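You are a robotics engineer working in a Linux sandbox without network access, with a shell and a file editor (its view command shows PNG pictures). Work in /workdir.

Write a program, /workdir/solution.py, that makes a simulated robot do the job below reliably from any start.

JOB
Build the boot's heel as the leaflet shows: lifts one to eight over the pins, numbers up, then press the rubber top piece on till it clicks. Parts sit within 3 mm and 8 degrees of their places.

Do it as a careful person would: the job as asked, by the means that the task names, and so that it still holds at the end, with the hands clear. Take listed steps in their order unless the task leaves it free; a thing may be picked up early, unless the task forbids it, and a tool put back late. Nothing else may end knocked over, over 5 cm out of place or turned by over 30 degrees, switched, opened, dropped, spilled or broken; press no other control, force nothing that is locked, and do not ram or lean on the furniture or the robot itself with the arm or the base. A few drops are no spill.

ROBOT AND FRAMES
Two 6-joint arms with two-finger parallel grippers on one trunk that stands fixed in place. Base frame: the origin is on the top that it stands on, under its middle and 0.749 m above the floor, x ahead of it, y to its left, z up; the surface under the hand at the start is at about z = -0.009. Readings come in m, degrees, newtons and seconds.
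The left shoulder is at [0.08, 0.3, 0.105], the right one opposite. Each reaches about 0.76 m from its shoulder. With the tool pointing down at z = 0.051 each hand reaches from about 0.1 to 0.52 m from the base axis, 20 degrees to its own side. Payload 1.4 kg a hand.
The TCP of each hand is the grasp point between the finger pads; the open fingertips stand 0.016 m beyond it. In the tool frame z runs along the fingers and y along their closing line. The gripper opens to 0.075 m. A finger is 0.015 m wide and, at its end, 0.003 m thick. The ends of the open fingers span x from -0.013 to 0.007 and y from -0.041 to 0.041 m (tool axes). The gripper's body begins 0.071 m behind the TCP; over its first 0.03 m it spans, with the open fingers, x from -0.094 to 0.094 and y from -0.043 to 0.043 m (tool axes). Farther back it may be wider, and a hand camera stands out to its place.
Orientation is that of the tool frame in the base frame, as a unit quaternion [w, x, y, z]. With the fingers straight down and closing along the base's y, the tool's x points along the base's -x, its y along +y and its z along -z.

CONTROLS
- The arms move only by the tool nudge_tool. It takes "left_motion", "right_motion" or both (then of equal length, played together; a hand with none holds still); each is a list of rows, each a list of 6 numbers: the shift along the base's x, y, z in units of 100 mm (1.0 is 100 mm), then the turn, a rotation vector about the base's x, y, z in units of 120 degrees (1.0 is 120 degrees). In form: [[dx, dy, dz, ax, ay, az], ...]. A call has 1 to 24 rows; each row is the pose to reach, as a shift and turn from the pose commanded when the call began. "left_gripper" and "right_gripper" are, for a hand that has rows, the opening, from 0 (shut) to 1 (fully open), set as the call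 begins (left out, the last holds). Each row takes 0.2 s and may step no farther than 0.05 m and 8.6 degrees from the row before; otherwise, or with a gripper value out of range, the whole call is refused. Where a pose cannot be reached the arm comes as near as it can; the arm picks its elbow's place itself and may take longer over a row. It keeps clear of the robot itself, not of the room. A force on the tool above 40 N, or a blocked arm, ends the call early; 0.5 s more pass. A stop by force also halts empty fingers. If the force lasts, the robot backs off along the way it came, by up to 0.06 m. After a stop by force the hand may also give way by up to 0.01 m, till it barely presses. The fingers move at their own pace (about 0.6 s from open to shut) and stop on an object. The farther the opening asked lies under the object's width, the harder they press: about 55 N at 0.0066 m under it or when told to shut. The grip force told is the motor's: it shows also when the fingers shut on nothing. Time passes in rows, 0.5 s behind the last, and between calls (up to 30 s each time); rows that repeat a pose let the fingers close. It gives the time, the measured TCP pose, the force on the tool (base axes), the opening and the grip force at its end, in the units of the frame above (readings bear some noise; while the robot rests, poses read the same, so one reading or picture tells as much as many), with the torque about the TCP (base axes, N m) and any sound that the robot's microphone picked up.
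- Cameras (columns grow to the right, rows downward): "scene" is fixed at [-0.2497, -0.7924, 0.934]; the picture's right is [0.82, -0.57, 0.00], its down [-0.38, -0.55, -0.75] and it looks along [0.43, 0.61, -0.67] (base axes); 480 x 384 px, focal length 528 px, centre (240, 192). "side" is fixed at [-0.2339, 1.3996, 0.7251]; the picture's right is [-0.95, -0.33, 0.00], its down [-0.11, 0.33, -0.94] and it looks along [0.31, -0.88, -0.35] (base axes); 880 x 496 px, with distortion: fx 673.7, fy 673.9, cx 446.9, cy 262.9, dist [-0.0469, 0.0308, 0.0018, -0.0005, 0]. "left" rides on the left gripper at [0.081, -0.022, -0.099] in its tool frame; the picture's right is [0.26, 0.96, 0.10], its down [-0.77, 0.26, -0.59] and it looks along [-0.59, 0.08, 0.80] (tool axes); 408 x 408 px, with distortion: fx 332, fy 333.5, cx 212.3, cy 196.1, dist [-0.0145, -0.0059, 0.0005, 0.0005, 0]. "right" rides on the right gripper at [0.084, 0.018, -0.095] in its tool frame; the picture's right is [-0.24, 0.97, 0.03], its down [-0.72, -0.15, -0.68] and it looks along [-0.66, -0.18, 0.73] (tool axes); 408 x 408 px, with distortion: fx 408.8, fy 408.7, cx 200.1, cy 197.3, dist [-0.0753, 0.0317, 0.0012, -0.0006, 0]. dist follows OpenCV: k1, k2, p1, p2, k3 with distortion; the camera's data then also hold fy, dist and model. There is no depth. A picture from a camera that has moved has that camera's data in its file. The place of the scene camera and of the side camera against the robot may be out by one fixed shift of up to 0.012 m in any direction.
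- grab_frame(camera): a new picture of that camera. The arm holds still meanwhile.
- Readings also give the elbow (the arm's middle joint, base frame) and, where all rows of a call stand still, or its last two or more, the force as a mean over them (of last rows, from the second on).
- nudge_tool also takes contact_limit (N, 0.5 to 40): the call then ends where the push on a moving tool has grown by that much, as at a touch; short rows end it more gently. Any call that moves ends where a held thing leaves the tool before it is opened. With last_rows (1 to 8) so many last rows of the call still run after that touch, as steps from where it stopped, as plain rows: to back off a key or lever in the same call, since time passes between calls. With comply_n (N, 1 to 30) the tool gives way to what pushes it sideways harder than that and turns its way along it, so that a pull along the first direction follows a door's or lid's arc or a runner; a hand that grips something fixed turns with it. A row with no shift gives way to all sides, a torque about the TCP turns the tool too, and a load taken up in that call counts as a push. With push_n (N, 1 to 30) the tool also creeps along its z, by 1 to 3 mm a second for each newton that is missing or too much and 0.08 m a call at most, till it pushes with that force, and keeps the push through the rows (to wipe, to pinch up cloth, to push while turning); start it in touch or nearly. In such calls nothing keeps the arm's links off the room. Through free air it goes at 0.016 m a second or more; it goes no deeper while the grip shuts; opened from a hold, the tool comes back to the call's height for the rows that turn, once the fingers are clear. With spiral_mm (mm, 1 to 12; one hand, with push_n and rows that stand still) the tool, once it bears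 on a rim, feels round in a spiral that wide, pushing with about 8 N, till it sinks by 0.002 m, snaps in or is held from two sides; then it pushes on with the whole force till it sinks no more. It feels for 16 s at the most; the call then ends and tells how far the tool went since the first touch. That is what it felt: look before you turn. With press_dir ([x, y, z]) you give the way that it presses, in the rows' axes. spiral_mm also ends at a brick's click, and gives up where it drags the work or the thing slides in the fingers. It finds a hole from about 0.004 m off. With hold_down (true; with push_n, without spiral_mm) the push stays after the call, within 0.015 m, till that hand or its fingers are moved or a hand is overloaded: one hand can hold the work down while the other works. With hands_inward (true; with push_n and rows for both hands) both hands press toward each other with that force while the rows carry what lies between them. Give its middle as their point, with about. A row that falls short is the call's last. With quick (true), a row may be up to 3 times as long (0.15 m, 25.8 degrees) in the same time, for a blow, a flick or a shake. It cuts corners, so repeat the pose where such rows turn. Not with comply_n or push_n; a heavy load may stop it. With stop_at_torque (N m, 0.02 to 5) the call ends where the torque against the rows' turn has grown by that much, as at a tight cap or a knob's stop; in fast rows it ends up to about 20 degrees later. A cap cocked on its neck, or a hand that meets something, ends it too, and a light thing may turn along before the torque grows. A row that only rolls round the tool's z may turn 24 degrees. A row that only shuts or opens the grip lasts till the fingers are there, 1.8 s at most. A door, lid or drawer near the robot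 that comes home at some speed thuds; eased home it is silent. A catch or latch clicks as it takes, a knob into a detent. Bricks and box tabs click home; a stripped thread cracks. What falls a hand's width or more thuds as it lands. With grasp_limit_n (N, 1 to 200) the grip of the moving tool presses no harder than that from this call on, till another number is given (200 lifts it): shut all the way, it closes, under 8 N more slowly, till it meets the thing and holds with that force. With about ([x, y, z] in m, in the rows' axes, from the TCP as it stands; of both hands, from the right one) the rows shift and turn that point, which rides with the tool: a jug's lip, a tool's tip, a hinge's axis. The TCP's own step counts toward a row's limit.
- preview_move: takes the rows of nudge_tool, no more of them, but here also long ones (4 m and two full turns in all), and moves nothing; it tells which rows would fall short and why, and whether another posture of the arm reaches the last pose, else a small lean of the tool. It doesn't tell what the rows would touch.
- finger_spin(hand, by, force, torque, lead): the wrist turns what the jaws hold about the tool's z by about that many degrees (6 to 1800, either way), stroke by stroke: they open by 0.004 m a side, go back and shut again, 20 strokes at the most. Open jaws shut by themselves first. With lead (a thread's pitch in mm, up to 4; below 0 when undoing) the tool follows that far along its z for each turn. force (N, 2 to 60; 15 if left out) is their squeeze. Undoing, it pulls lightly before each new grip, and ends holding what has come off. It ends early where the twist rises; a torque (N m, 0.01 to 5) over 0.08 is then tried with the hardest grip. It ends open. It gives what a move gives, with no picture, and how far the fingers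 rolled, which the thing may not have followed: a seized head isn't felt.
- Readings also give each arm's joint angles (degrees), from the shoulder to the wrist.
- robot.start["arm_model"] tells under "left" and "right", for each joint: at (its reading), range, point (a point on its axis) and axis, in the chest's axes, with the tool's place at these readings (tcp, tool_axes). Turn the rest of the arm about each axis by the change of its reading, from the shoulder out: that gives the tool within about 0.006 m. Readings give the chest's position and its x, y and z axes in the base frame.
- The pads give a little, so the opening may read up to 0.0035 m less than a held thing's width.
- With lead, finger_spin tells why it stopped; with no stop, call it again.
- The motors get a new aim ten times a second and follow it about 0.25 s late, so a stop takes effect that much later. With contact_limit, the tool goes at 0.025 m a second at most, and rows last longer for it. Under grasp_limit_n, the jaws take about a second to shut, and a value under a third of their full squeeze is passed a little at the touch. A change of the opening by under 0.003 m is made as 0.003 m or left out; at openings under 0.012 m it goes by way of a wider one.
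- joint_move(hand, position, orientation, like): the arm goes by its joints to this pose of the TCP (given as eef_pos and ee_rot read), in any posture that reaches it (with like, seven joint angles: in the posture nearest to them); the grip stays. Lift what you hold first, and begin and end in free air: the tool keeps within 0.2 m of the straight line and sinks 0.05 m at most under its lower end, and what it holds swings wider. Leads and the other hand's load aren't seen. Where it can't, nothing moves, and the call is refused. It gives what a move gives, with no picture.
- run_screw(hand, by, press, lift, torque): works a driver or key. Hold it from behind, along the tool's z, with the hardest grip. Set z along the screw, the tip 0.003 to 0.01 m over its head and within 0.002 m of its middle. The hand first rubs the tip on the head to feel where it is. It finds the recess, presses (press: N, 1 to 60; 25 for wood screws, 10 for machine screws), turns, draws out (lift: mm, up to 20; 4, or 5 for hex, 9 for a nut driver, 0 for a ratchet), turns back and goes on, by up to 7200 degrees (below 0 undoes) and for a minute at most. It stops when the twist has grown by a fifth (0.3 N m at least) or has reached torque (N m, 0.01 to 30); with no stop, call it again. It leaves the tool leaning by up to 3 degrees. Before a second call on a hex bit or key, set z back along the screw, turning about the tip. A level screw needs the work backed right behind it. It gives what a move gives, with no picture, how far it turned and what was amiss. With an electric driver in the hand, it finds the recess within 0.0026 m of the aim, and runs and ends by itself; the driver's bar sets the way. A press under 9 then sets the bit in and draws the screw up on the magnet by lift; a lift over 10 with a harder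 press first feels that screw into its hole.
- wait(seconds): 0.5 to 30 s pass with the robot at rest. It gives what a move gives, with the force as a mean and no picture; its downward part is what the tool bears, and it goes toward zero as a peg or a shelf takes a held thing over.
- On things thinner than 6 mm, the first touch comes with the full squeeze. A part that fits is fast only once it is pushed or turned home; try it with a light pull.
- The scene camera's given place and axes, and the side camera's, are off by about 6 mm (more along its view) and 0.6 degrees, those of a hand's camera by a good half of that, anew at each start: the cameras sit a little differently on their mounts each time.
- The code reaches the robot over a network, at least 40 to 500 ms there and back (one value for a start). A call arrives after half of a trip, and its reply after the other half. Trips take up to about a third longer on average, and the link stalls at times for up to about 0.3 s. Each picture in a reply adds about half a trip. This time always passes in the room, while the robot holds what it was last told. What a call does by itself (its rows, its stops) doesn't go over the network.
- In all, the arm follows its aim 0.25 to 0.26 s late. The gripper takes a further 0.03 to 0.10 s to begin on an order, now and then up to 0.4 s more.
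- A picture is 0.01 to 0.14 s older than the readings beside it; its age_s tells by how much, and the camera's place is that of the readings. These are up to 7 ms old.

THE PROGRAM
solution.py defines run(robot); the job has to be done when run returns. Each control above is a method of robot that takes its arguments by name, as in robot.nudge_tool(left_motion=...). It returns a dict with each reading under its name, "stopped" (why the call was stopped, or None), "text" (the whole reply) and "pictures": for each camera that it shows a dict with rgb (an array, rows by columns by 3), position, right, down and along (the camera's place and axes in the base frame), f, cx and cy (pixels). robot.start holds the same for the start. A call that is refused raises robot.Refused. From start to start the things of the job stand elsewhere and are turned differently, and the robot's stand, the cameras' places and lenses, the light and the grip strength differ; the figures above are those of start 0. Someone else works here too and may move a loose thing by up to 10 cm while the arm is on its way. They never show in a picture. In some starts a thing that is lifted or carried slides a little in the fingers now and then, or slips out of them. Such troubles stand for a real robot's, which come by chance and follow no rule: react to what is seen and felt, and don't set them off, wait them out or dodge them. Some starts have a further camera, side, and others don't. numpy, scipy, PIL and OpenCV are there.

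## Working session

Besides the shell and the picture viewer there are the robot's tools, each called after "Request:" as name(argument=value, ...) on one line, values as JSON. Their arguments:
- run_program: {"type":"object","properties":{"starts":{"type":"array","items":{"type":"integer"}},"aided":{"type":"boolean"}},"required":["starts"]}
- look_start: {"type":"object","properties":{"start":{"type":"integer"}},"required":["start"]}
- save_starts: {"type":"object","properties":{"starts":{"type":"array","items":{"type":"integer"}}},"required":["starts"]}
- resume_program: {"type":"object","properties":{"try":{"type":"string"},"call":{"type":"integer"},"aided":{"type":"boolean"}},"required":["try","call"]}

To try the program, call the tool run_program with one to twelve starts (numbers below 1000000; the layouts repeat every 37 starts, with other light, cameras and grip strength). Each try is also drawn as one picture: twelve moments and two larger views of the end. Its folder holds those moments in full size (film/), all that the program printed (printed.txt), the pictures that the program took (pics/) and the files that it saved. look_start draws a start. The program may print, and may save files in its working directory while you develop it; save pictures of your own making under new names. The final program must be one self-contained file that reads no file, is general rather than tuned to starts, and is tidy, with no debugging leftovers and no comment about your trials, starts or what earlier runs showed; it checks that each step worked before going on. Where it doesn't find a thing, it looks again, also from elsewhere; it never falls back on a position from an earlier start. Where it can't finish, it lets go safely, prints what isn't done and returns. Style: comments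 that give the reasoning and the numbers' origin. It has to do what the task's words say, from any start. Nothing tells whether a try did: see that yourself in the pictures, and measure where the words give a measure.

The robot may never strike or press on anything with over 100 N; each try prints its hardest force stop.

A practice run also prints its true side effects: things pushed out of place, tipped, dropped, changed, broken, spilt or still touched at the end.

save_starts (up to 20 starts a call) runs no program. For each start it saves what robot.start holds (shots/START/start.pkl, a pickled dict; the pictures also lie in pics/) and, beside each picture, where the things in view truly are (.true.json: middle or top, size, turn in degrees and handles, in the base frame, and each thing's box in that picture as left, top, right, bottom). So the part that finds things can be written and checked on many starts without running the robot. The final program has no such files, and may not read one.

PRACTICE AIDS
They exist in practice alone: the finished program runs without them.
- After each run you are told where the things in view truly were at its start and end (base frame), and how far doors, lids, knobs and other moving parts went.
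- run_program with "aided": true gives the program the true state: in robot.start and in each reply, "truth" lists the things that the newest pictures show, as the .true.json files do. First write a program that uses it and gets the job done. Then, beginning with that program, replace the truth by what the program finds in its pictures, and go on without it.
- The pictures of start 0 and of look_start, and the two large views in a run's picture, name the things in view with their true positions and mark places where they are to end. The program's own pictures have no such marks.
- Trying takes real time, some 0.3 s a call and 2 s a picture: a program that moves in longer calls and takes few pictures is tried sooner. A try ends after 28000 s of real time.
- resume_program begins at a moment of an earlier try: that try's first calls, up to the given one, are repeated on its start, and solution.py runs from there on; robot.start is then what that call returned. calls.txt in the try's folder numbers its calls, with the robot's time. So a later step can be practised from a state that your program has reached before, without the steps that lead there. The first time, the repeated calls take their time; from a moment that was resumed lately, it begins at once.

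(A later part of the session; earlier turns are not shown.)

```bash
cd /workdir/dev && cat src/b_see.py
```

```text
# ---------------------------------------------------------------------------------- pictures

class View:
    """One hand-camera picture. `pose` is the best guess at where the camera truly was."""

    def __init__(self, picture, arm, q, lag, width):
        self.rgb = np.asarray(picture["rgb"], np.uint8)
        self.focal = np.array([picture["f"], picture.get("fy", picture["f"])])
        self.centre = np.array([picture["cx"], picture["cy"]]) - 0.5
        self.dist = np.asarray(picture.get("dist", np.zeros(5)), float)
        self.pose = camera_pose(picture)
        self.arm, self.lag, self.width = arm, lag, width
        self.q = arm.ik(self.pose @ inv(arm.mount), q)    # finer than the rounded joint readings
        self.free = np.ones(self.rgb.shape[:2], np.uint8)
        self.sightings = []

    def project(self, points, camera=None):
        local = apply(inv(self.pose if camera is None else camera), points)
        x, y = np.moveaxis(local[..., :2] / np.maximum(local[..., 2:], 0.005), -1, 0)
        k1, k2, p1, p2, k3 = self.dist
        r2 = np.minimum(x * x + y * y, 1.0)               # the lens model ends with the picture
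        gain = 1 + r2 * (k1 + r2 * (k2 + r2 * k3)) + 2 * np.clip(p1 * y + p2 * x, -0.01, 0.01)
        return np.stack([x * gain + p2 * r2, y * gain + p1 * r2], -1) * self.focal + self.centre

    def sample(self, pixels, image=None):
        image = np.asarray(self.rgb if image is None else image, np.float32)
        flat = np.clip(pixels.reshape(-1, 2), -9, 9999).astype(np.float32)
        rows = np.resize(flat, (len(flat) // 256 + 1, 256, 2))    # remap wants a picture's shape
        values = cv2.remap(image, rows, None, cv2.INTER_LINEAR)
        return values.reshape(-1, *image.shape[2:])[:len(flat)].reshape(
            pixels.shape[:-1] + image.shape[2:])

    def shows(self, pixels):
        return self.sample(pixels, self.free) > 0.99

    def hide(self, points, camera=None, rim=3):
        """Leave out of account what lies behind the convex hull of these points."""
        hull = cv2.convexHull(self.project(points, camera).round().astype(np.int32))
        cv2.fillConvexPoly(self.free, hull, 0)
        cv2.polylines(self.free, [hull], True, 0, 2 * rim)

    def hide_hand(self, mount, hull=FINGER_HULL):
        self.free[:] = 0
        self.free[2:-2, 2:-2] = 1
        self.hide(GRIPPER_FRONT, mount)
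        for side in (-1, 1):
            self.hide((hull + [0, self.width / 2, 0]) * [1, side, 1], mount)


class Sighting:
    """Points of a thing (in its frame, at middle size) seen at pixels, along given directions."""

    def __init__(self, points, pixels, normals, sigma):
        self.points, self.pixels, self.normals = points, pixels, normals
        self.sigma = np.broadcast_to(sigma, len(points))

    def __add__(self, other):
        return Sighting(*(np.concatenate([vars(self)[key], vars(other)[key]])
                          for key in ("points", "pixels", "normals", "sigma")))

    def misfit(self, view, frame, scale, camera=None):
        """Residuals in sigmas, their gradients by the points' places, and those places."""
        places = apply(frame, self.points * scale)
        probes = places + np.vstack([np.zeros(3), 1e-5 * np.eye(3)])[:, None]
        miss = ((view.project(probes, camera) - self.pixels) * self.normals).sum(-1) / self.sigma
        return miss[0], (miss[1:] - miss[0]).T / 1e-5, places


def spot_sighting(points, pixels, sigma):
    return Sighting(np.repeat(points, 2, 0), np.repeat(pixels, 2, 0),
                    np.tile(np.eye(2), (len(points), 1)), sigma)


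def by_change(gradient, places, origin):
    """Gradients by the points' places, turned into gradients by a change of their frame."""
    return np.c_[gradient, np.cross(places - origin, gradient)]


def find_fingertips(views):
    """The fingers stand still in the picture while the mat passes behind them."""
    view = views[0]
    mat = np.percentile([v.rgb[..., 1] - v.rgb[..., 0].astype(np.float32) for v in views], 80, 0)
    low, high = np.percentile(mat, [8, 70])
    labels = ndimage.label(mat < low + 0.45 * (high - low))[0]
    tips, pixels = [], []
    for side in (-1, 1):
        tip = (FINGER_TIP + [0, view.width / 2, 0]) * [1, side, 1]
        end, root = view.project([tip, tip - [0.015, 0, 0.03]], view.arm.mount)
        label = labels[tuple(np.clip(root[::-1].astype(int), 0, np.array(mat.shape) - 1))]
        finger = np.argwhere(labels == label)[:, ::-1]
        finger = finger[norm(finger - end) < 60]
        if label and len(finger):
            along = unit(end - root)
            reach = finger @ along
            apex = finger[reach > reach.max() - 1.5].mean(0)
            if norm(apex - end) < 45 and apex.min() > 3 and apex[0] < mat.shape[1] - 4:
                tips.append(tip)
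                pixels.append(apex + along * (reach.max() - apex @ along + 0.3))
    return spot_sighting(np.reshape(tips, (-1, 3)), np.reshape(pixels, (-1, 2)), 0.8)


def centre_hole(view, frame, place):
    """The middle of the dark round hole near this place in the frame's plane, or None."""
    spots = grid(4.4 * MM, 4.4 * MM, 0.2 * MM)
    radius = norm(spots)
    for _ in range(3):
        pixels = view.project(place + spots @ frame[:3, :3].T)
        red = view.sample(pixels, view.rgb[..., 0])
        dark = np.median(red[radius < 1.8 * MM])
        light = np.median(red[abs(radius - 4 * MM) < 0.4 * MM])
        if dark > 0.8 * light or not view.shows(pixels[radius < 3 * MM]).all():
            return None
        weight = np.clip(0.5 + ((dark + light) / 2 - red) / (0.4 * (light - dark) + 1), 0, 1)
        weight *= radius < 3.8 * MM
        place = place + frame[:3, :3] @ np.tensordot(weight, spots, 2) / weight.sum()
    misshape = abs(weight - (radius < HOLE_RADIUS)).sum() / (radius < HOLE_RADIUS).sum()
    return place if misshape < 0.5 else None


def number_scores(view, frame, scale):
    """How well the face between the holes matches each number: odd ones are printed light on
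    dark leather and even ones dark on light."""
    ink = np.array([[".+#".find(c) / 2 for c in row.replace(" ", "")]
                    for row in NUMBERS.strip().split("\n")], np.float32)
    pixels = view.project(apply(frame, grid(6 * MM, 9 * MM, 0.5 * MM) * scale))
    face = blur(view.sample(pixels, view.rgb[..., 1]), 0.8)
    scores = []
    for index, glyph in enumerate(np.hsplit(ink, 8)):
        glyph = blur(cv2.resize(np.pad(glyph.repeat(4, 0).repeat(4, 1), [(9, 9), (5, 5)]),
                                face.shape[::-1], interpolation=cv2.INTER_AREA), 1.3)
        scores.append((-1) ** index * cv2.matchTemplate(face, glyph, cv2.TM_CCOEFF_NORMED).item())
    return np.array(scores) * (view.shows(pixels).mean() > 0.9)


def hole_sighting(view, frame, scale):
    """A hole's middle is found to 0.1 pixel, and light on its wall shifts it by 0.07 mm."""
    sigma = 0.1 + 0.07 * MM * view.focal[0] / norm(frame[:3, 3] - view.pose[:3, 3])
    return spot_sighting(HOLES, view.project(apply(frame, HOLES * scale)), sigma)


def find_hole_pairs(view, plane, reach):
    """Pairs of holes within `reach` of the plane's origin, each way round: (frame, scale)."""
    places = apply(plane, grid(reach, reach, 0.8 * MM))
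    pixels = view.project(places)
    red = blur(np.log(view.sample(pixels, view.rgb[..., 0]) + 15), 0.7)
    rim = np.min([np.roll(red, step, (0, 1)) for step in circle(5, 12)[:, :2].round().astype(int)],
                 axis=0)
    darker = blur(rim - blur(red, 1.3), 0.9) * view.shows(pixels)
    holes = [centre_hole(view, plane, places[index]) for index in peaks(darker, 9, 0.1)[:40]]
    for first, second in itertools.permutations([h for h in holes if h is not None], 2):
        scale = norm(second - first) / norm(HOLES[1] - HOLES[0])
        if 0.8 < scale < 1.22:
            ahead, normal = unit(second - first), plane[:3, 2]
            yield pose(np.c_[ahead, np.cross(normal, ahead), normal], (first + second) / 2), scale


def find_lifts(view, plane, reach):
    """The lifts whose numbers show in about this plane: {number: (frame, scale, match)}."""
    found, best = {}, {}
    for frame, scale in find_hole_pairs(view, plane, reach):
        scores = number_scores(view, frame, scale)
        number = int(scores.argmax()) + 1
        if scores.max() > 0.72:
            merit = scores.max() + 0.5 * outline_support(view, frame, scale, number)
            if merit > best.get(number, 0):               # the outline tells an 8's way round
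                best[number], found[number] = merit, (frame, scale, scores.max())
    return {number: lift for number, lift in found.items()
            if all(best[number] >= best[other] or norm(lift[0][:3, 3] - rival[0][:3, 3]) > 5 * MM
                   for other, rival in found.items())}


def edge_profiles(view, frame, scale, points, tangents, reach):
    """Looks across a thing's edges. Gives their pixels and normals, the steps along the normals
    (half pixels, out to `reach`) and the colour's change per pixel, against the brightness."""
    pixels = view.project(apply(frame, points * scale))
    along = unit(view.project(apply(frame, points * scale + tangents * 0.1 * MM)) - pixels)
    normals = along[:, ::-1] * [-1, 1]
    steps = np.arange(-2 * reach, 2 * reach + 1) / 2
    spots = (pixels[:, None, None] + normals[:, None, None] * steps[:, None, None]
             + along[:, None, None] * np.arange(-2, 3)[:, None])
    colours = view.sample(spots).mean(2)
    change = norm(ndimage.gaussian_filter1d(colours, 1.4, axis=1, order=1, mode="nearest")) * 2
    change /= norm(colours).mean(1, keepdims=True) + 50
    return pixels, normals, steps, change * view.shows(spots).all(2)


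def crests(profiles, steps, weights):
    """The step at which each profile has its best crest, and the crest's height."""
    before, middle, after = profiles[:, :-2], profiles[:, 1:-1], profiles[:, 2:]
    height = middle * (middle >= np.maximum(before, after)) * (np.minimum(before, after) > 0)
    shift = 0.25 * (after - before) / np.maximum(2 * middle - before - after, 1e-9)
    best = np.arange(len(profiles)), (height * weights[..., 1:-1]).argmax(1)
    return (steps[1:-1] + shift)[best], height[best]


def edge_sighting(view, frame, scale, points, tangents, reach, sigma):
    pixels, normals, steps, change = edge_profiles(view, frame, scale, points, tangents, reach)
    offset, height = crests(change, steps, 1 / (1 + (steps / reach) ** 2))
    clear = height > 0.015
    return Sighting(points[clear], (pixels + normals * offset[:, None])[clear], normals[clear], sigma)


def part_edges(view, frame, scale, number):
    """Points and tangents of the edges that show: round the top face, and the bottom's near
    side. On black rubber only the silhouette counts, and so does a wall too thin to make out."""
    points, tangents = part_outline(number)
    below = points - UP * part_size(number)[2]
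    camera = apply(inv(frame), view.pose[:3, 3])
    facing = (np.cross(tangents, UP) * unit(camera - points * scale)).sum(1)
    wall = facing * LIFT_THICK * view.focal[0] / norm(camera)
    top = (facing < 0) | (wall > 5) & (number != TOP)
    points = np.vstack([points[top], below[facing > 0]])
    shown = view.shows(view.project(apply(frame, points * scale)))
    return points[shown], np.vstack([tangents[top], tangents[facing > 0]])[shown]


def part_sighting(view, frame, scale, number, reach=3):
    return edge_sighting(view, frame, scale, *part_edges(view, frame, scale, number), reach, 1)


def outline_support(view, frame, scale, number):
    """The share of a part's edges that the picture has within about a pixel."""
    miss = part_sighting(view, frame, scale, number, 4).misfit(view, frame, scale)[0]
    return np.exp(-miss ** 2 / 4).sum() / max(len(part_edges(view, frame, scale, number)[0]), 25)


def fit_part(view, frame, scale, number, spread, axes=np.eye(3), reaches=(12, 8, 5, 3)):
    """The frame at which a part matches one picture. `spread` tells how far the given frame
    may be off, along and about the axes."""
    guess, stiffness = frame, np.kron(np.eye(2), axes.T) / np.array(spread)[:, None]
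    for reach in reaches:
        sighting = part_sighting(view, frame, scale, number, reach)
        for _ in range(3):
            miss, gradient, places = sighting.misfit(view, frame, scale)
            weight = (1 + (4 * miss * sighting.sigma / reach) ** 2) ** -0.5
            rows = np.vstack([by_change(gradient, places, frame[:3, 3]) * weight[:, None], stiffness])
            misses = np.r_[miss * weight, stiffness @ change_to(frame, guess)]
            frame = nudged(frame, -np.linalg.lstsq(rows, misses, rcond=None)[0])
    return frame


def pin_sighting(view, heel, scale, covered, reach):
    """The pins' sides above the height up to which lifts cover them; on the bare sole also the
    pins' feet. Their tips are left out: they shine, and melt into the leaflet behind them."""
    camera = apply(inv(heel), view.pose[:3, 3])
    toward = unit(camera * [1, 1, 0])
    across = np.cross(UP, toward)
    sides = sorted((hole + way * PIN_RADIUS * across for hole in HOLES for way in (-1, 1)),
                   key=across.dot)
    if abs(HOLES[0] @ across) < PIN_RADIUS + MM:          # one pin stands before the other
        sides = sides[::3]
    points = np.array([side + UP * height for side in sides
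                       for height in np.arange(covered + MM, PIN_LENGTH - 3 * MM, 3 * MM)])
    pixels, normals, steps, change = edge_profiles(view, heel, scale, points, UP, reach)
    shift = steps[np.sqrt(change).sum(0).argmax()]
    offset, height = crests(change, steps, abs(steps - shift) <= 3)
    clear = height > 0.015
    sighting = Sighting(points[clear], (pixels + normals * offset[:, None])[clear], normals[clear], 1)
    if not covered:
        heel = heel @ pose(place=across * shift * norm(camera - 0.025 * UP) / view.focal[0])
        feet = edge_sighting(view, heel, scale, HOLES + toward * PIN_RADIUS, across, reach, 0.5)
        sighting += feet
    return sighting


def match_shape(views, cue, centre, reach, step, inside, outside, yaws=np.arange(0, 360, 3) * DEG):
    """The level frame near `centre` at which cue(rgb) is high at the inside points and low at
    the outside points in all views. The points lie on a few heights."""
    places = centre + grid(reach, reach, step)
    points = np.vstack([inside, outside])
    weights = np.r_[np.full(len(inside), 1 / len(inside)), np.full(len(outside), -1 / len(outside))]
    cues = [cue(view.rgb.astype(np.float32)) for view in views]
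    layers = {}
    for height in np.unique(points[:, 2]):
        pixels = [view.project(places + UP * height) for view in views]
        shown = np.array([view.shows(spots) for view, spots in zip(views, pixels)])
        values = np.array([view.sample(*pair) for view, pair in zip(views, zip(pixels, cues))])
        layers[height] = ((values - 0.4) * shown).sum(0) / (shown.sum(0) + 0.3)
    half, best = int(norm(points[:, :2]).max() / step) + 1, (-1, None)
    for yaw in yaws:
        columns, rows = (half + (points @ rot(UP * yaw).T)[:, :2] / [step, -step]).round().astype(int).T
        score = 0
        for height, layer in layers.items():
            kernel = np.zeros((2 * half + 1, 2 * half + 1))
            np.add.at(kernel, (rows, columns), weights * (points[:, 2] == height))
            score = score + cv2.filter2D(layer, -1, kernel, borderType=cv2.BORDER_CONSTANT)
        if score.max() > best[0]:
            best = score.max(), flat_pose(places.reshape(-1, 3)[score.argmax()], yaw)
    return best


def find_heel(views, centre, scale):
    """The heel's frame: first by the sole's outline, then by the two pins on it."""
    def warm(rgb):                        # the sole is far redder than blue, unlike mat and stand
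        return np.clip((rgb[..., 0] - rgb[..., 2]) / (rgb[..., 0] + rgb[..., 2] + 20) / 0.15, 0, 1)

    def thin_dark(rgb):
        red = blur(np.log(rgb[..., 0] + 15), 0.7)
        return np.minimum(cv2.morphologyEx(red, cv2.MORPH_BLACKHAT, np.ones((11, 11))) / 0.4, 1)
    points = (grid(0.135, 0.07, 4 * MM) + [0.075, 0.013, 0]).reshape(-1, 3)
    points[:, 2] = np.digitize(points[:, 0], [0.05, 0.09]) * 0.012      # the forefoot is higher
    depth = np.array([cv2.pointPolygonTest(np.float32(SOLE / MM), point[:2] / MM, True)
                      for point in points])
    sole = match_shape(views, warm, centre, 0.3, 3 * MM,
                       points[depth > 0] * scale, points[(depth < 0) & (depth > -14)] * scale)[1]
    views = [view for view in views if view.shows(view.project(sole[:3, 3]))]
    pins = np.vstack([HOLES * scale + UP * height * MM for height in (2, 7, 12, 20)])
    around = np.vstack([pin + circle(6 * MM, 4) for pin in pins[:2]] + [pins[:2] - UP * 9 * MM] * 4)
    return match_shape(views, thin_dark, sole[:3, 3], 35 * MM, 0.7 * MM, pins, around,
                       yaw_of(sole) + np.arange(-5, 6) * DEG)[1]


def find_leaflet(views, bench):
    """The frame at the middle of the white leaflet's foot, with x the way that it leans."""
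    def white(rgb):
        return np.clip((rgb.min(2) / (rgb.max(2) + 1) - 0.75) / 0.15, 0, 1) * (rgb.max(2) > 110)
    (width, length), slope = LEAFLET_SIZE, np.tan(LEAFLET_LEAN)
    heights = np.linspace(0, 0.8 * length * np.cos(LEAFLET_LEAN), 4) + 0.015
    across = np.linspace(-0.47, 0.47, 21) * width
    beside = [[z * slope, side * 0.55 * width, z] for z in heights for side in (-1, 1)]
    return match_shape(views, white, np.array([0.45, 0, bench]), 0.65, 10 * MM,
                       np.array([[z * slope, y, z] for z in heights for y in across]),
                       np.array(beside + [[-0.025, y, heights[0]] for y in across]))


def mat_counts(views, places):
    """For each place: how many views show it, and how many of them show the green or blue mat."""
    shown = mat = 0
    for view in views:
        pixels = view.project(places)
        red, green, _ = np.moveaxis(view.sample(pixels, blur(view.rgb, 1.5)), -1, 0)
        shown += view.shows(pixels)
        mat += view.shows(pixels) & (green > 1.15 * red + 8)
    return shown, mat


def find_top_piece(view, plane, reach, scale):
    """The frame of the black part if it lies in about this plane, else None."""
    places = apply(plane, grid(reach, reach, 2 * MM))
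    pixels = view.project(places - UP * TOP_THICK / 2)
    shown, rgb = view.shows(pixels), view.sample(pixels)
    light, colour = np.log(rgb.max(-1) + 15), np.ptp(rgb, axis=-1) / (rgb.max(-1) + 15)

    def ring(image, radius):
        return [np.roll(image, step, (0, 1)) for step in circle(radius, 16)[:, :2].round().astype(int)]
    core = np.sort(ring(np.where(shown, light, 6), 7) + ring(light, 3), axis=0)[-5]
    darker = np.clip(np.sort(ring(light * shown, 16), axis=0)[5] - core, 0, 1)
    # Rubber is grey and lies on something coloured, unlike brown lifts or the leaflet's drawings.
    darker *= np.mean(ring(colour, 16), 0) > np.mean(ring(colour, 5), 0) + 0.08
    best = 0.86, None
    for index in peaks(blur(darker, 1.5), 15, 0.2)[:3]:
        for yaw in np.arange(0, 360, 45) * DEG:
            frame = fit_part(view, flat_pose(places[index], yaw), scale, TOP,
                             [5 * MM, 5 * MM, 3 * MM, DEG, DEG, 30 * DEG])
            support = outline_support(view, frame, scale, TOP)
            if support > best[0]:
                best = support, frame
    return best[1]
```

```bash
cd /workdir/dev && cat src/c_map.py src/d_arm.py
```

```text
# ---------------------------------------------------------------------------------- the map

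class Thing:
    """Something whose frame Map fits. With a height (over the bench, at middle size) it is
    taken to lie level there, give or take `leeway`. For a lift on the pins, the height counts
    from the `heel`."""

    def __init__(self, frame, height, leeway=0.3 * MM, heel=None):
        self.frame, self.height, self.leeway, self.heel = frame, height, leeway, heel


class Map:
    """A least-squares fit of both arms' errors, the kit's size, the bench's height and the
    things' frames to all sightings so far."""

    # An arm's errors: how large each may be, and what it is on average. Both come from fitting
    # camera poses that were measured on the lifts' holes.
    SPREAD = np.r_[np.array([1, 1, 1, 2.5, 2.5, 2.5]) * DEG,          # the joints' zeros
                   np.array([0.01, 0.3, 0.4, 0.5, 0.5, 0.01]) * DEG,  # sag per lever of the hand
                   np.full(6, 0.08 * DEG),                            # backlash
                   np.full(12, 0.5 * DEG),                            # eccentric encoders
                   np.full(3, 4 * MM), np.full(3, 0.3 * DEG),         # the camera on the hand
                   np.full(3, 8 * MM), np.full(3, 0.7 * DEG)]         # the arm on the bench
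    USUAL = np.r_[np.zeros(6), np.array([0, 0.4, 0.5, 0.55, 0.6, 0]) * DEG,
                  np.array([0.17, 0.05, 0.02, 0.06, 0.02, 0.06]) * DEG, np.zeros(24)]
    JITTER = np.array([0.08, 0.04, 0.04, 0.06, 0.06, 0.06]) * DEG     # what that model leaves over
    SIZE = len(SPREAD)

    def __init__(self):
        self.errors = {hand: self.USUAL.copy() for hand in HANDS}
        self.scale, self.bench = 1.0, -5 * MM
        self.views, self.fingertips = [], {}

    def mount(self, arm):
        return nudged(arm.mount, self.errors[arm.hand][30:36])

    @staticmethod
    def joint_terms(arm, q, lag):
        """The matrix that turns an arm's first 30 errors into errors of its joint angles."""
        hand = apply(arm.fk(q), [-0.03, 0, -0.1])
        lever = -arm.jacobian(q, hand)[2] / [1, 0.3, 0.3, 0.1, 0.1, 0.1]
        lever[2] -= 0.9                   # the elbow's usual load counts as part of its zero
        swing = q - np.radians([0, 0, 90, 75, 90, 0])
        terms = np.ones(6), lever, np.clip(lag / (0.4 * DEG), -1, 1), np.sin(swing), np.cos(swing) - 1
        return np.hstack([np.diag(term) for term in terms])

    def true_tool(self, arm, q, lag=np.zeros(6), terms=None):
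        errors = self.errors[arm.hand]
        terms = self.joint_terms(arm, q, lag) if terms is None else terms
        foot = pose(place=arm.points[0])
        return nudged(foot, errors[36:]) @ inv(foot) @ arm.fk(q + terms @ errors[:30])

    def add(self, view):
        view.terms = self.joint_terms(view.arm, view.q, view.lag)
        view.jacobian = view.arm.jacobian(view.q, view.pose[:3, 3])
        view.jitter = np.zeros(6)
        self.place(view)
        view.hide_hand(self.mount(view.arm))
        self.views.append(view)

    def place(self, view):
        view.tool = self.true_tool(view.arm, view.q + view.jitter, terms=view.terms)
        view.pose = view.tool @ self.mount(view.arm)

    def fit(self, rounds=3, tolerance=3.0):
        """Gauss-Newton; residuals beyond `tolerance` sigmas count less and less."""
        views = [view for view in self.views if view.sightings]
        things = list(dict.fromkeys(thing for view in views for thing, _ in view.sightings))
        first = {"left": 2, "right": 2 + self.SIZE}
        first.update({thing: 2 + 2 * self.SIZE + 6 * i for i, thing in enumerate(things)})
        count = 2 + 2 * self.SIZE + 6 * len(things)
        for _ in range(rounds):
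            rows = self.prior_rows(things, first, count)
            normal, jitters = rows.T @ rows, []
            for view in views:
                rows, own = self.view_rows(view, first, count, tolerance)
                jitters.append(np.linalg.solve(own.T @ own, own.T @ rows))
                normal += rows.T @ (rows - own @ jitters[-1])     # the view's jitter drops out
            step = np.r_[-np.linalg.solve(normal[:-1, :-1], normal[:-1, -1]), 1]
            self.scale, self.bench = self.scale + step[0], self.bench + step[1]
            for hand in HANDS:
                self.errors[hand] += step[first[hand]:][:self.SIZE]
            for thing in things:
                thing.frame = nudged(thing.frame, step[first[thing]:][:6])
            for view, jitter in zip(views, jitters):
                view.jitter -= jitter @ step
                self.place(view)
        for view in self.views:
            if not view.sightings:
                self.place(view)

    def prior_rows(self, things, first, count):
        """What is known beforehand, as rows of gradients with the residual in the last column."""
        rows = np.c_[np.eye(count), np.zeros(count)]
        rows[0, -1], rows[1, -1] = self.scale - 1, self.bench + 5 * MM
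        spread = np.r_[0.03, 8 * MM, self.SPREAD, self.SPREAD,
                       np.tile([0.05, 0.05, 0.05, 1, 1, 1], len(things))]
        tips = []
        for hand in HANDS:
            rows[first[hand]:first[hand] + self.SIZE, -1] = self.errors[hand] - self.USUAL
        for hand, (view, sighting) in self.fingertips.items():
            mount = self.mount(view.arm)
            miss, gradient, places = sighting.misfit(view, np.eye(4), 1, mount)
            tips.append(np.c_[np.zeros((len(miss), count)), miss])
            tips[-1][:, first[hand] + 30:][:, :6] = -by_change(gradient, places, mount[:3, 3])
        for thing in things:
            z = first[thing] + 2
            if thing.heel:                # the holes leave 0.8 mm of play round the pins
                own = slice(z - 2, z + 4)
                rows[own, first[thing.heel]:][:, :6], rows[z, 0] = -np.eye(6), -thing.height
                rows[own, -1] = change_to(thing.frame, raised(thing.heel.frame, thing.height * self.scale))
                spread[own] = 0.4 * MM, 0.4 * MM, thing.leeway, 0.2 * DEG, 0.2 * DEG, 2.5 * DEG
            else:
                rows[z, :2] = -thing.height, -1
                rows[z, -1] = thing.frame[2, 3] - self.bench - thing.height * self.scale
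                rows[z + 1:z + 3, -1] = np.cross(UP, thing.frame[:3, 2])[:2]
                # The leeway widens where the pictures keep saying that it lies otherwise.
                spread[z:z + 3] = np.hypot([thing.leeway, 0.1 * DEG, 0.1 * DEG], rows[z:z + 3, -1] / 3)
        return np.vstack([rows / spread[:, None]] + tips)

    def view_rows(self, view, first, count, tolerance):
        """A view's rows as in prior_rows, and their gradients by its own joint jitter."""
        arm, camera = view.arm, view.pose[:3, 3]
        rows = [np.c_[np.zeros((6, count)), view.jitter / self.JITTER]]
        own = [np.diag(1 / self.JITTER)]
        for thing, sighting in view.sightings:
            miss, gradient, places = sighting.misfit(view, thing.frame, self.scale)
            weight = (1 + (miss / tolerance) ** 2) ** -0.5
            miss, gradient = miss * weight, gradient * weight[:, None]
            by_camera = -by_change(gradient, places, camera)
            own.append(by_camera @ view.jacobian)
            block = np.c_[np.zeros((len(miss), count)), miss]
            block[:, 0] = (gradient * (places - thing.frame[:3, 3])).sum(1) / self.scale
            block[:, first[thing]:][:, :6] = by_change(gradient, places, thing.frame[:3, 3])
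            block[:, first[arm.hand]:][:, :self.SIZE] = np.c_[
                own[-1] @ view.terms, by_camera @ np.kron(np.eye(2), view.tool[:3, :3]),
                -by_change(gradient, places, arm.points[0])]
            rows.append(block)
        return np.vstack(rows), np.vstack(own)


# ---------------------------------------------------------------------------------- the arms

class Stopped(Trouble):
    """The robot ended a move early."""


class Arm(Chain):
    """Moves one arm to true poses. `q` holds the commanded joint angles."""

    # How far each joint rests behind its command, from slow ramps in free air.
    FRICTION = np.array([0.3, 1.0, 0.5, 0.65, 0.55, 0.45]) * DEG
    # Balls (x, y, z, radius) that cover the fingers' roots and the gripper's body.
    BALLS = np.array([[-12, -42, -40, 24], [-12, 42, -40, 24], [-50, -30, -95, 34],
                      [-50, 30, -95, 34], [-44, 0, -125, 48]]) * MM

    def __init__(self, robot, hand, world):
        super().__init__(robot.start, hand)
        self.robot, self.world = robot, world
        self.q, self.reply = self.at, robot.start

    def read(self, name):
        return np.asarray(self.reply[f"{self.hand}_{name}"], float)

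    def joints(self):
        return np.radians(self.read("joint angles"))[self.REAL]

    def where(self):
        """The tool's true frame now."""
        q = self.joints()
        tool = self.world.true_tool(self, q, q - self.q)
        return pose(tool[:3, :3], tool[:3, 3] + self.read("eef_pos") - self.fk(q)[:3, 3])

    def aim(self, goal, q=None):
        """The joint angles that put the tool truly at this frame, or None if out of range."""
        q = self.ik(goal) if q is None else q
        for _ in range(2):
            if q is not None:
                q = self.ik(self.fk(q) @ inv(self.world.true_tool(self, q)) @ goal, q)
        return q if q is not None and self.slack(q) > 0 else None

    def slack(self, q):
        return min((q - self.low).min(), (self.high - q).min())

    def balls(self, q):
        """Centres and radii of balls that cover the hand, its camera, the wrist and the forearm."""
        tool, joints = self.world.true_tool(self, q), self.links(q)[1]
        centres = np.vstack([apply(tool, self.BALLS[:, :3]), apply(tool @ self.mount, -0.012 * UP),
                             np.linspace(joints[2], joints[3], 4), joints[4]])
        return centres, np.r_[self.BALLS[:, 3], 0.03, np.full(5, 0.045)]

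    def send(self, path, opening=None, **options):
        """Run through these joint angles, one row of nudge_tool each."""
        if opening is not None:
            options[self.hand + "_gripper"] = float(np.clip(opening / OPEN, 0, 1))
        for first in range(0, len(path), 24):
            piece = path[first:first + 24]
            rows = np.array([change_to(self.fk(q), self.fk(self.q)) for q in piece])
            options[self.hand + "_motion"] = (rows / np.repeat([0.1, 120 * DEG], 3)).tolist()
            self.reply, self.q = self.robot.nudge_tool(**options), piece[-1]
            if self.reply["stopped"]:
                self.q = self.joints()
                raise Stopped(self.reply["stopped"])

    def route(self, *stops):
        """Joint angles from here through the stops, in steps short enough for one row each."""
        path = [self.q]
        for stop in stops:
            speeds = [self.jacobian(q) @ (stop - path[-1]) for q in np.linspace(path[-1], stop, 9)]
            count = int(max(max(norm(v[:3]) / 0.042, norm(v[3:]) / (7.5 * DEG)) for v in speeds))
            path += list(np.linspace(path[-1], stop, count + 2)[1:])
        return path[1:] + path[-1:]

    def stroke(self, q, height, step):
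        """Joint angles that take the tool straight up or down from q, as far as it reaches."""
        tool, path = self.world.true_tool(self, q), [q]
        for level in np.linspace(0, height, int(abs(height) / step) + 2)[1:]:
            ahead = self.aim(raised(tool, level), path[-1])
            path.append(path[-1] if ahead is None else ahead)
        return path[1:]

    def rise(self, height, step=8 * MM, **options):
        self.send(self.stroke(self.q, height, step), **options)

    def grip(self, opening):
        self.send([self.q] * 5, opening)

    def press(self, force, **options):
        """Push straight down with this force; such a call ends with a stop when it has."""
        try:
            self.send([self.q] * 8, push_n=force, press_dir=[0, 0, -1], **options)
        except Stopped:
            pass
        self.q = self.joints()

    def land(self, goal, within=0.6 * MM):
        """Come down to a true tool frame. The joints stick, so small corrections do nothing or
        jump; instead the same run-in, in which every joint moves, is repeated with the last
        miss added to it. A stroke on down from here keeps its line."""
        end = self.aim(goal, self.q)
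        if end is None:
            raise Trouble("a pose is out of reach")
        travel = end - self.stroke(end, 15 * MM, 15 * MM)[-1]
        way = np.where(abs(travel) > 0.1 * DEG, np.sign(travel), np.sign(end - self.seeds[13]))
        run_in = way * np.maximum(abs(travel), 2 * self.FRICTION + 0.6 * DEG)
        end = end + way * self.FRICTION
        for gain in (1, 0.7, 0.5, 0.5, 0.4, 0.4):
            path = [end - run_in * share for share in (1, 1, 0.75, 0.5, 0.3, 0.12, 0, 0)]
            self.send(self.route(path[0])[:-1] + path)
            miss = change_to(goal, self.where())
            if norm(miss[:2]) < within and abs(miss[2]) < 3 * within:
                break
            end = end + gain * np.linalg.solve(self.jacobian(end), miss)
            end = np.clip(end, self.low, self.high)

    def look(self):
        picture = self.robot.grab_frame(camera=self.hand)["pictures"][self.hand]
        return View(picture, self, self.joints(), self.joints() - self.q, self.read("width"))
```

```bash
cd /workdir/dev && cat src/e_bench.py
```

```text
# ---------------------------------------------------------------------------------- the bench

def high_posture(swing, side=1, reach=0):
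    """Joint angles that hold the hand over all on the bench, with its camera looking down."""
    return np.radians([swing, -25 + reach, 92 - reach, 85, 90 - 38 * side, 112 * side])


def tool_axes(heading, lean):
    """The tool pointing down with its camera behind it, then leant so that it points ahead."""
    return rot(UP * heading) @ rot([0, -lean, 0]) @ np.diag([-1.0, 1, -1])


class Bench:
    """Knows where things are, keeps that up to date, and moves the arms among them."""

    PARK = high_posture(-70)

    def __init__(self, robot):
        self.map = Map()
        self.arms = [Arm(robot, hand, self.map) for hand in HANDS]
        self.parts = {}                   # the loose parts, by their numbers
        self.homes = []                   # the lifts as they first lay, along the boards' ribs
        self.heel = self.leaflet = self.bare_spots = self.clutter = None
        self.stacked = 0

    def survey(self):
        """Sweep both cameras over the bench, one arm at a time, and find everything."""
        for arm in self.arms:
            lifted = pose(rot(-0.4 * arm.axes[1]) @ arm.tool[:3, :3], arm.tool[:3, 3] + 0.12 * UP)
            arm.send(arm.route(np.clip(arm.ik(lifted, arm.q), arm.low, arm.high), self.PARK), OPEN)
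        views = []
        for arm in self.arms:
            sweep = list(self.sweep(arm))
            self.map.fingertips[arm.hand] = sweep[0], find_fingertips(sweep)
            views += sweep
        self.map.fit()
        for view in views:
            self.map.add(view)
            self.note_lifts(view, 0.12)   # unfitted, the arms disagree by up to 0.08 m
        for tolerance in (1000, 100, 20):
            self.map.fit(2, tolerance)
        self.refit(views)
        if not self.parts:
            raise Trouble("no lift is in sight")
        places = np.array([thing.frame[:3, 3] for thing in self.parts.values()])
        middle = (places.min(0) + places.max(0)) / 2      # the boot stands between the boards
        middle[2] = self.map.bench + SEAT_HEIGHT * self.map.scale
        self.heel = Thing(find_heel(views, middle, self.map.scale), SEAT_HEIGHT, 3 * MM)
        self.leaflet = find_leaflet(views, self.map.bench)[1]
        for view in views:
            self.note_top_piece(view)
        self.refit(views)
        self.homes = [thing for number, thing in self.parts.items() if number != TOP]
        self.chart_mat(views)

    def chart_mat(self, views):
        """Find bare spots to lay a part on, and what else stands about (a shoe, a tin)."""
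        places = grid(0.4, 0.8, 0.01) + [0.4, 0, self.map.bench]
        bare = ndimage.distance_transform_edt(mat_counts(views, places)[1] > 0) > 6.5
        self.bare_spots = places[::6, ::6][bare[::6, ::6]]
        shown, mat = mat_counts(views, places + 0.05 * UP)
        solid = places[ndimage.binary_erosion((shown > 1) & (mat == 0)) & (places[..., 0] > 0.25)]
        known = [thing.frame[:3, 3] for thing in self.parts.values()]
        known += list(apply(self.heel.frame, [[x, 0, -SEAT_HEIGHT] for x in (-0.03, 0.08, 0.18)]))
        before = apply(inv(self.leaflet), solid)
        self.clutter = solid[(norm(solid[:, None] - known).min(1) > 0.11)
                             & ((before[:, 0] < -0.06) | (abs(before[:, 1]) > 0.25))]

    def sweep(self, arm, reach=0):
        """Views all round one arm: out with the wrist rolled one way, back with it the other."""
        self.park_other(arm)
        for side, swings in ((1, range(-70, 93, 27)), (-1, range(115, -48, -27))):
            for swing in swings:
                arm.send(arm.route(high_posture(swing, side, reach)))
                yield arm.look()

    def plane_under(self, view, height):
        """A level frame in the middle of the view, and how far the view reaches round it."""
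        camera, along = view.pose[:3, 3], view.pose[:3, 2]
        drop = camera[2] - self.map.bench - height * self.map.scale
        ahead = along * [1, 1, 0] * drop / max(-along[2], 0.5)
        return flat_pose(camera + ahead - UP * drop), np.clip(norm(ahead) + 0.7 * drop, 0.1, 0.3)

    def note(self, view, number, frame, height, sighting, gate):
        """Book a sighting. A part that is no longer where it was starts afresh."""
        change = change_to(frame, self.parts[number].frame) if number in self.parts else np.ones(6)
        if norm(change[:3]) > gate or abs(change[5]) > 25 * DEG:
            self.parts[number] = Thing(frame, height)
        view.sightings.append((self.parts[number], sighting))

    def note_lifts(self, view, gate=15 * MM):
        """Seek lifts under the camera, and farther off where the map has one."""
        areas = [self.plane_under(view, RIB_HEIGHT + LIFT_THICK)]
        areas += [(thing.frame, 30 * MM) for thing in self.parts.values()
                  if view.shows(view.project(thing.frame[:3, 3]))]
        found = {}
        for plane, reach in areas:
            found.update(find_lifts(view, plane, reach))
        for number, (frame, scale, _) in found.items():
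            if number > self.stacked:
                holes = hole_sighting(view, frame, scale)
                self.note(view, number, frame, RIB_HEIGHT + LIFT_THICK, holes, gate)

    def note_top_piece(self, view):
        frame = find_top_piece(view, *self.plane_under(view, TOP_THICK), self.map.scale)
        if frame is not None:
            sighting = part_sighting(view, frame, self.map.scale, TOP)
            self.note(view, TOP, frame, TOP_THICK, sighting, 20 * MM)

    def refit(self, views):
        """Fit the map. Where one of these views still disagrees on a part, the part has moved."""
        self.map.fit()
        numbers, moved = {thing: number for number, thing in self.parts.items()}, False
        for view in views:
            for index, (thing, sighting) in enumerate(view.sightings):
                miss = sighting.misfit(view, thing.frame, self.map.scale)[0]
                if thing in numbers and np.mean(abs(miss)) > 3:
                    self.parts[numbers[thing]], moved = Thing(thing.frame, thing.height), True
                    view.sightings[index] = self.parts[numbers[thing]], sighting
        if moved:
            self.map.fit(4)

    def boxes(self):
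        """What the arms must keep off: (frame, lowest corner, highest corner), corners in mm."""
        ground, heel = flat_pose(UP * self.map.bench), self.heel.frame
        yield ground, (-999, -999, -99), (999, 999, 0)
        yield ground, (-60, -55, 0), (50, 55, 70)                 # the foot of the camera's pole
        yield ground, (-200, -25, 0), (20, 25, 500)
        for arm in self.arms:
            yield flat_pose(arm.points[0] * [1, 1, 0]), (-50, -50, 0), (60, 50, 150)
        yield heel, (-40, -32, -140), (50, 32, 0)                 # the boot's leg
        yield heel, (-30, -24, 0), (22, 24, 6 * self.stacked)     # the lifts on it
        yield heel, (-13, -2, 0), (13, 2, 54)                     # the pins
        yield heel, (50, -38, -60), (200, 52, 28)                 # the foot
        yield heel, (-55, -42, -140), (150, 42, -120)             # the stand's plate
        yield self.leaflet @ pose(rot([0, LEAFLET_LEAN, 0])), (0, -225, 0), (10, 225, 325)
        for number, thing in self.parts.items():
            if number != TOP:
                yield thing.frame, (-33, -27, -22), (23, 27, 0)

    def room(self, centres, radii):
        """The least gap between these balls and anything on the bench."""
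        gaps = []
        for frame, low, high in self.boxes():
            local = apply(inv(frame), centres)
            out = np.maximum(np.array(low) * MM - local, local - np.array(high) * MM)
            gaps.append(norm(np.maximum(out, 0)) + np.minimum(out.max(-1), 0) - radii)
        out = centres - self.clutter[:, None]
        out[..., 2] = np.maximum(out[..., 2] - 0.13, 0)           # the tin is the tallest
        return min(np.min(gaps), (norm(out) - radii).min(initial=1))

    def travel(self, arm, goal, opening=None):
        """Go to these joint angles, by way of higher postures where the direct way is tight."""
        def higher(q, share):
            return q + share * (np.radians([0, -15, 80, 85, 90, 0]) - q) * [0, 1, 1, 1, 1, 0]

        def room(q):                      # the ring stands for the fingertips and a held part
            ring = apply(self.map.true_tool(arm, q), circle(35 * MM, 8) + 12 * MM * UP)
            return min(self.room(*arm.balls(q)), self.room(ring, 8 * MM))
        wanted, best = min(25 * MM, room(arm.q) - 2 * MM, room(goal) - 2 * MM), (-1, None)
        for out, back in sorted(itertools.product((0, 0.3, 0.6, 1), repeat=2), key=sum):
            path = arm.route(higher(arm.q, out), higher(goal, back), goal)
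            least = min(room(q) for q in path)
            if least > best[0]:
                best = least, path
            if least >= wanted:
                break
        arm.send(best[1], opening)

    def park_other(self, arm):
        for other in self.arms:
            if other is not arm and other.q is not self.PARK:
                if self.heel is None:
                    other.send(other.route(self.PARK))
                else:
                    self.travel(other, self.PARK)
                other.q = self.PARK

    def viewpoints(self, arm, point, distance):
        """Joint angles from which the camera sees a point just past the fingertips, one for
        each side that the arm can look from."""
        camera = self.map.mount(arm)[:3, 3]
        target = camera + distance * unit(30 * MM * UP - camera)
        outward = point - arm.points[0]
        for roll in np.array([-90, -45, 0, 45, 90]) * DEG:
            for lean in np.array([0, 10, 20, 30, 40]) * DEG:
                axes = tool_axes(np.arctan2(outward[1], outward[0]) + roll, lean)
                q = arm.aim(pose(axes, point - axes @ target))
                if q is not None and arm.slack(q) > 2 * DEG and self.room(*arm.balls(q)) > 15 * MM:
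                    yield q
                    break
```

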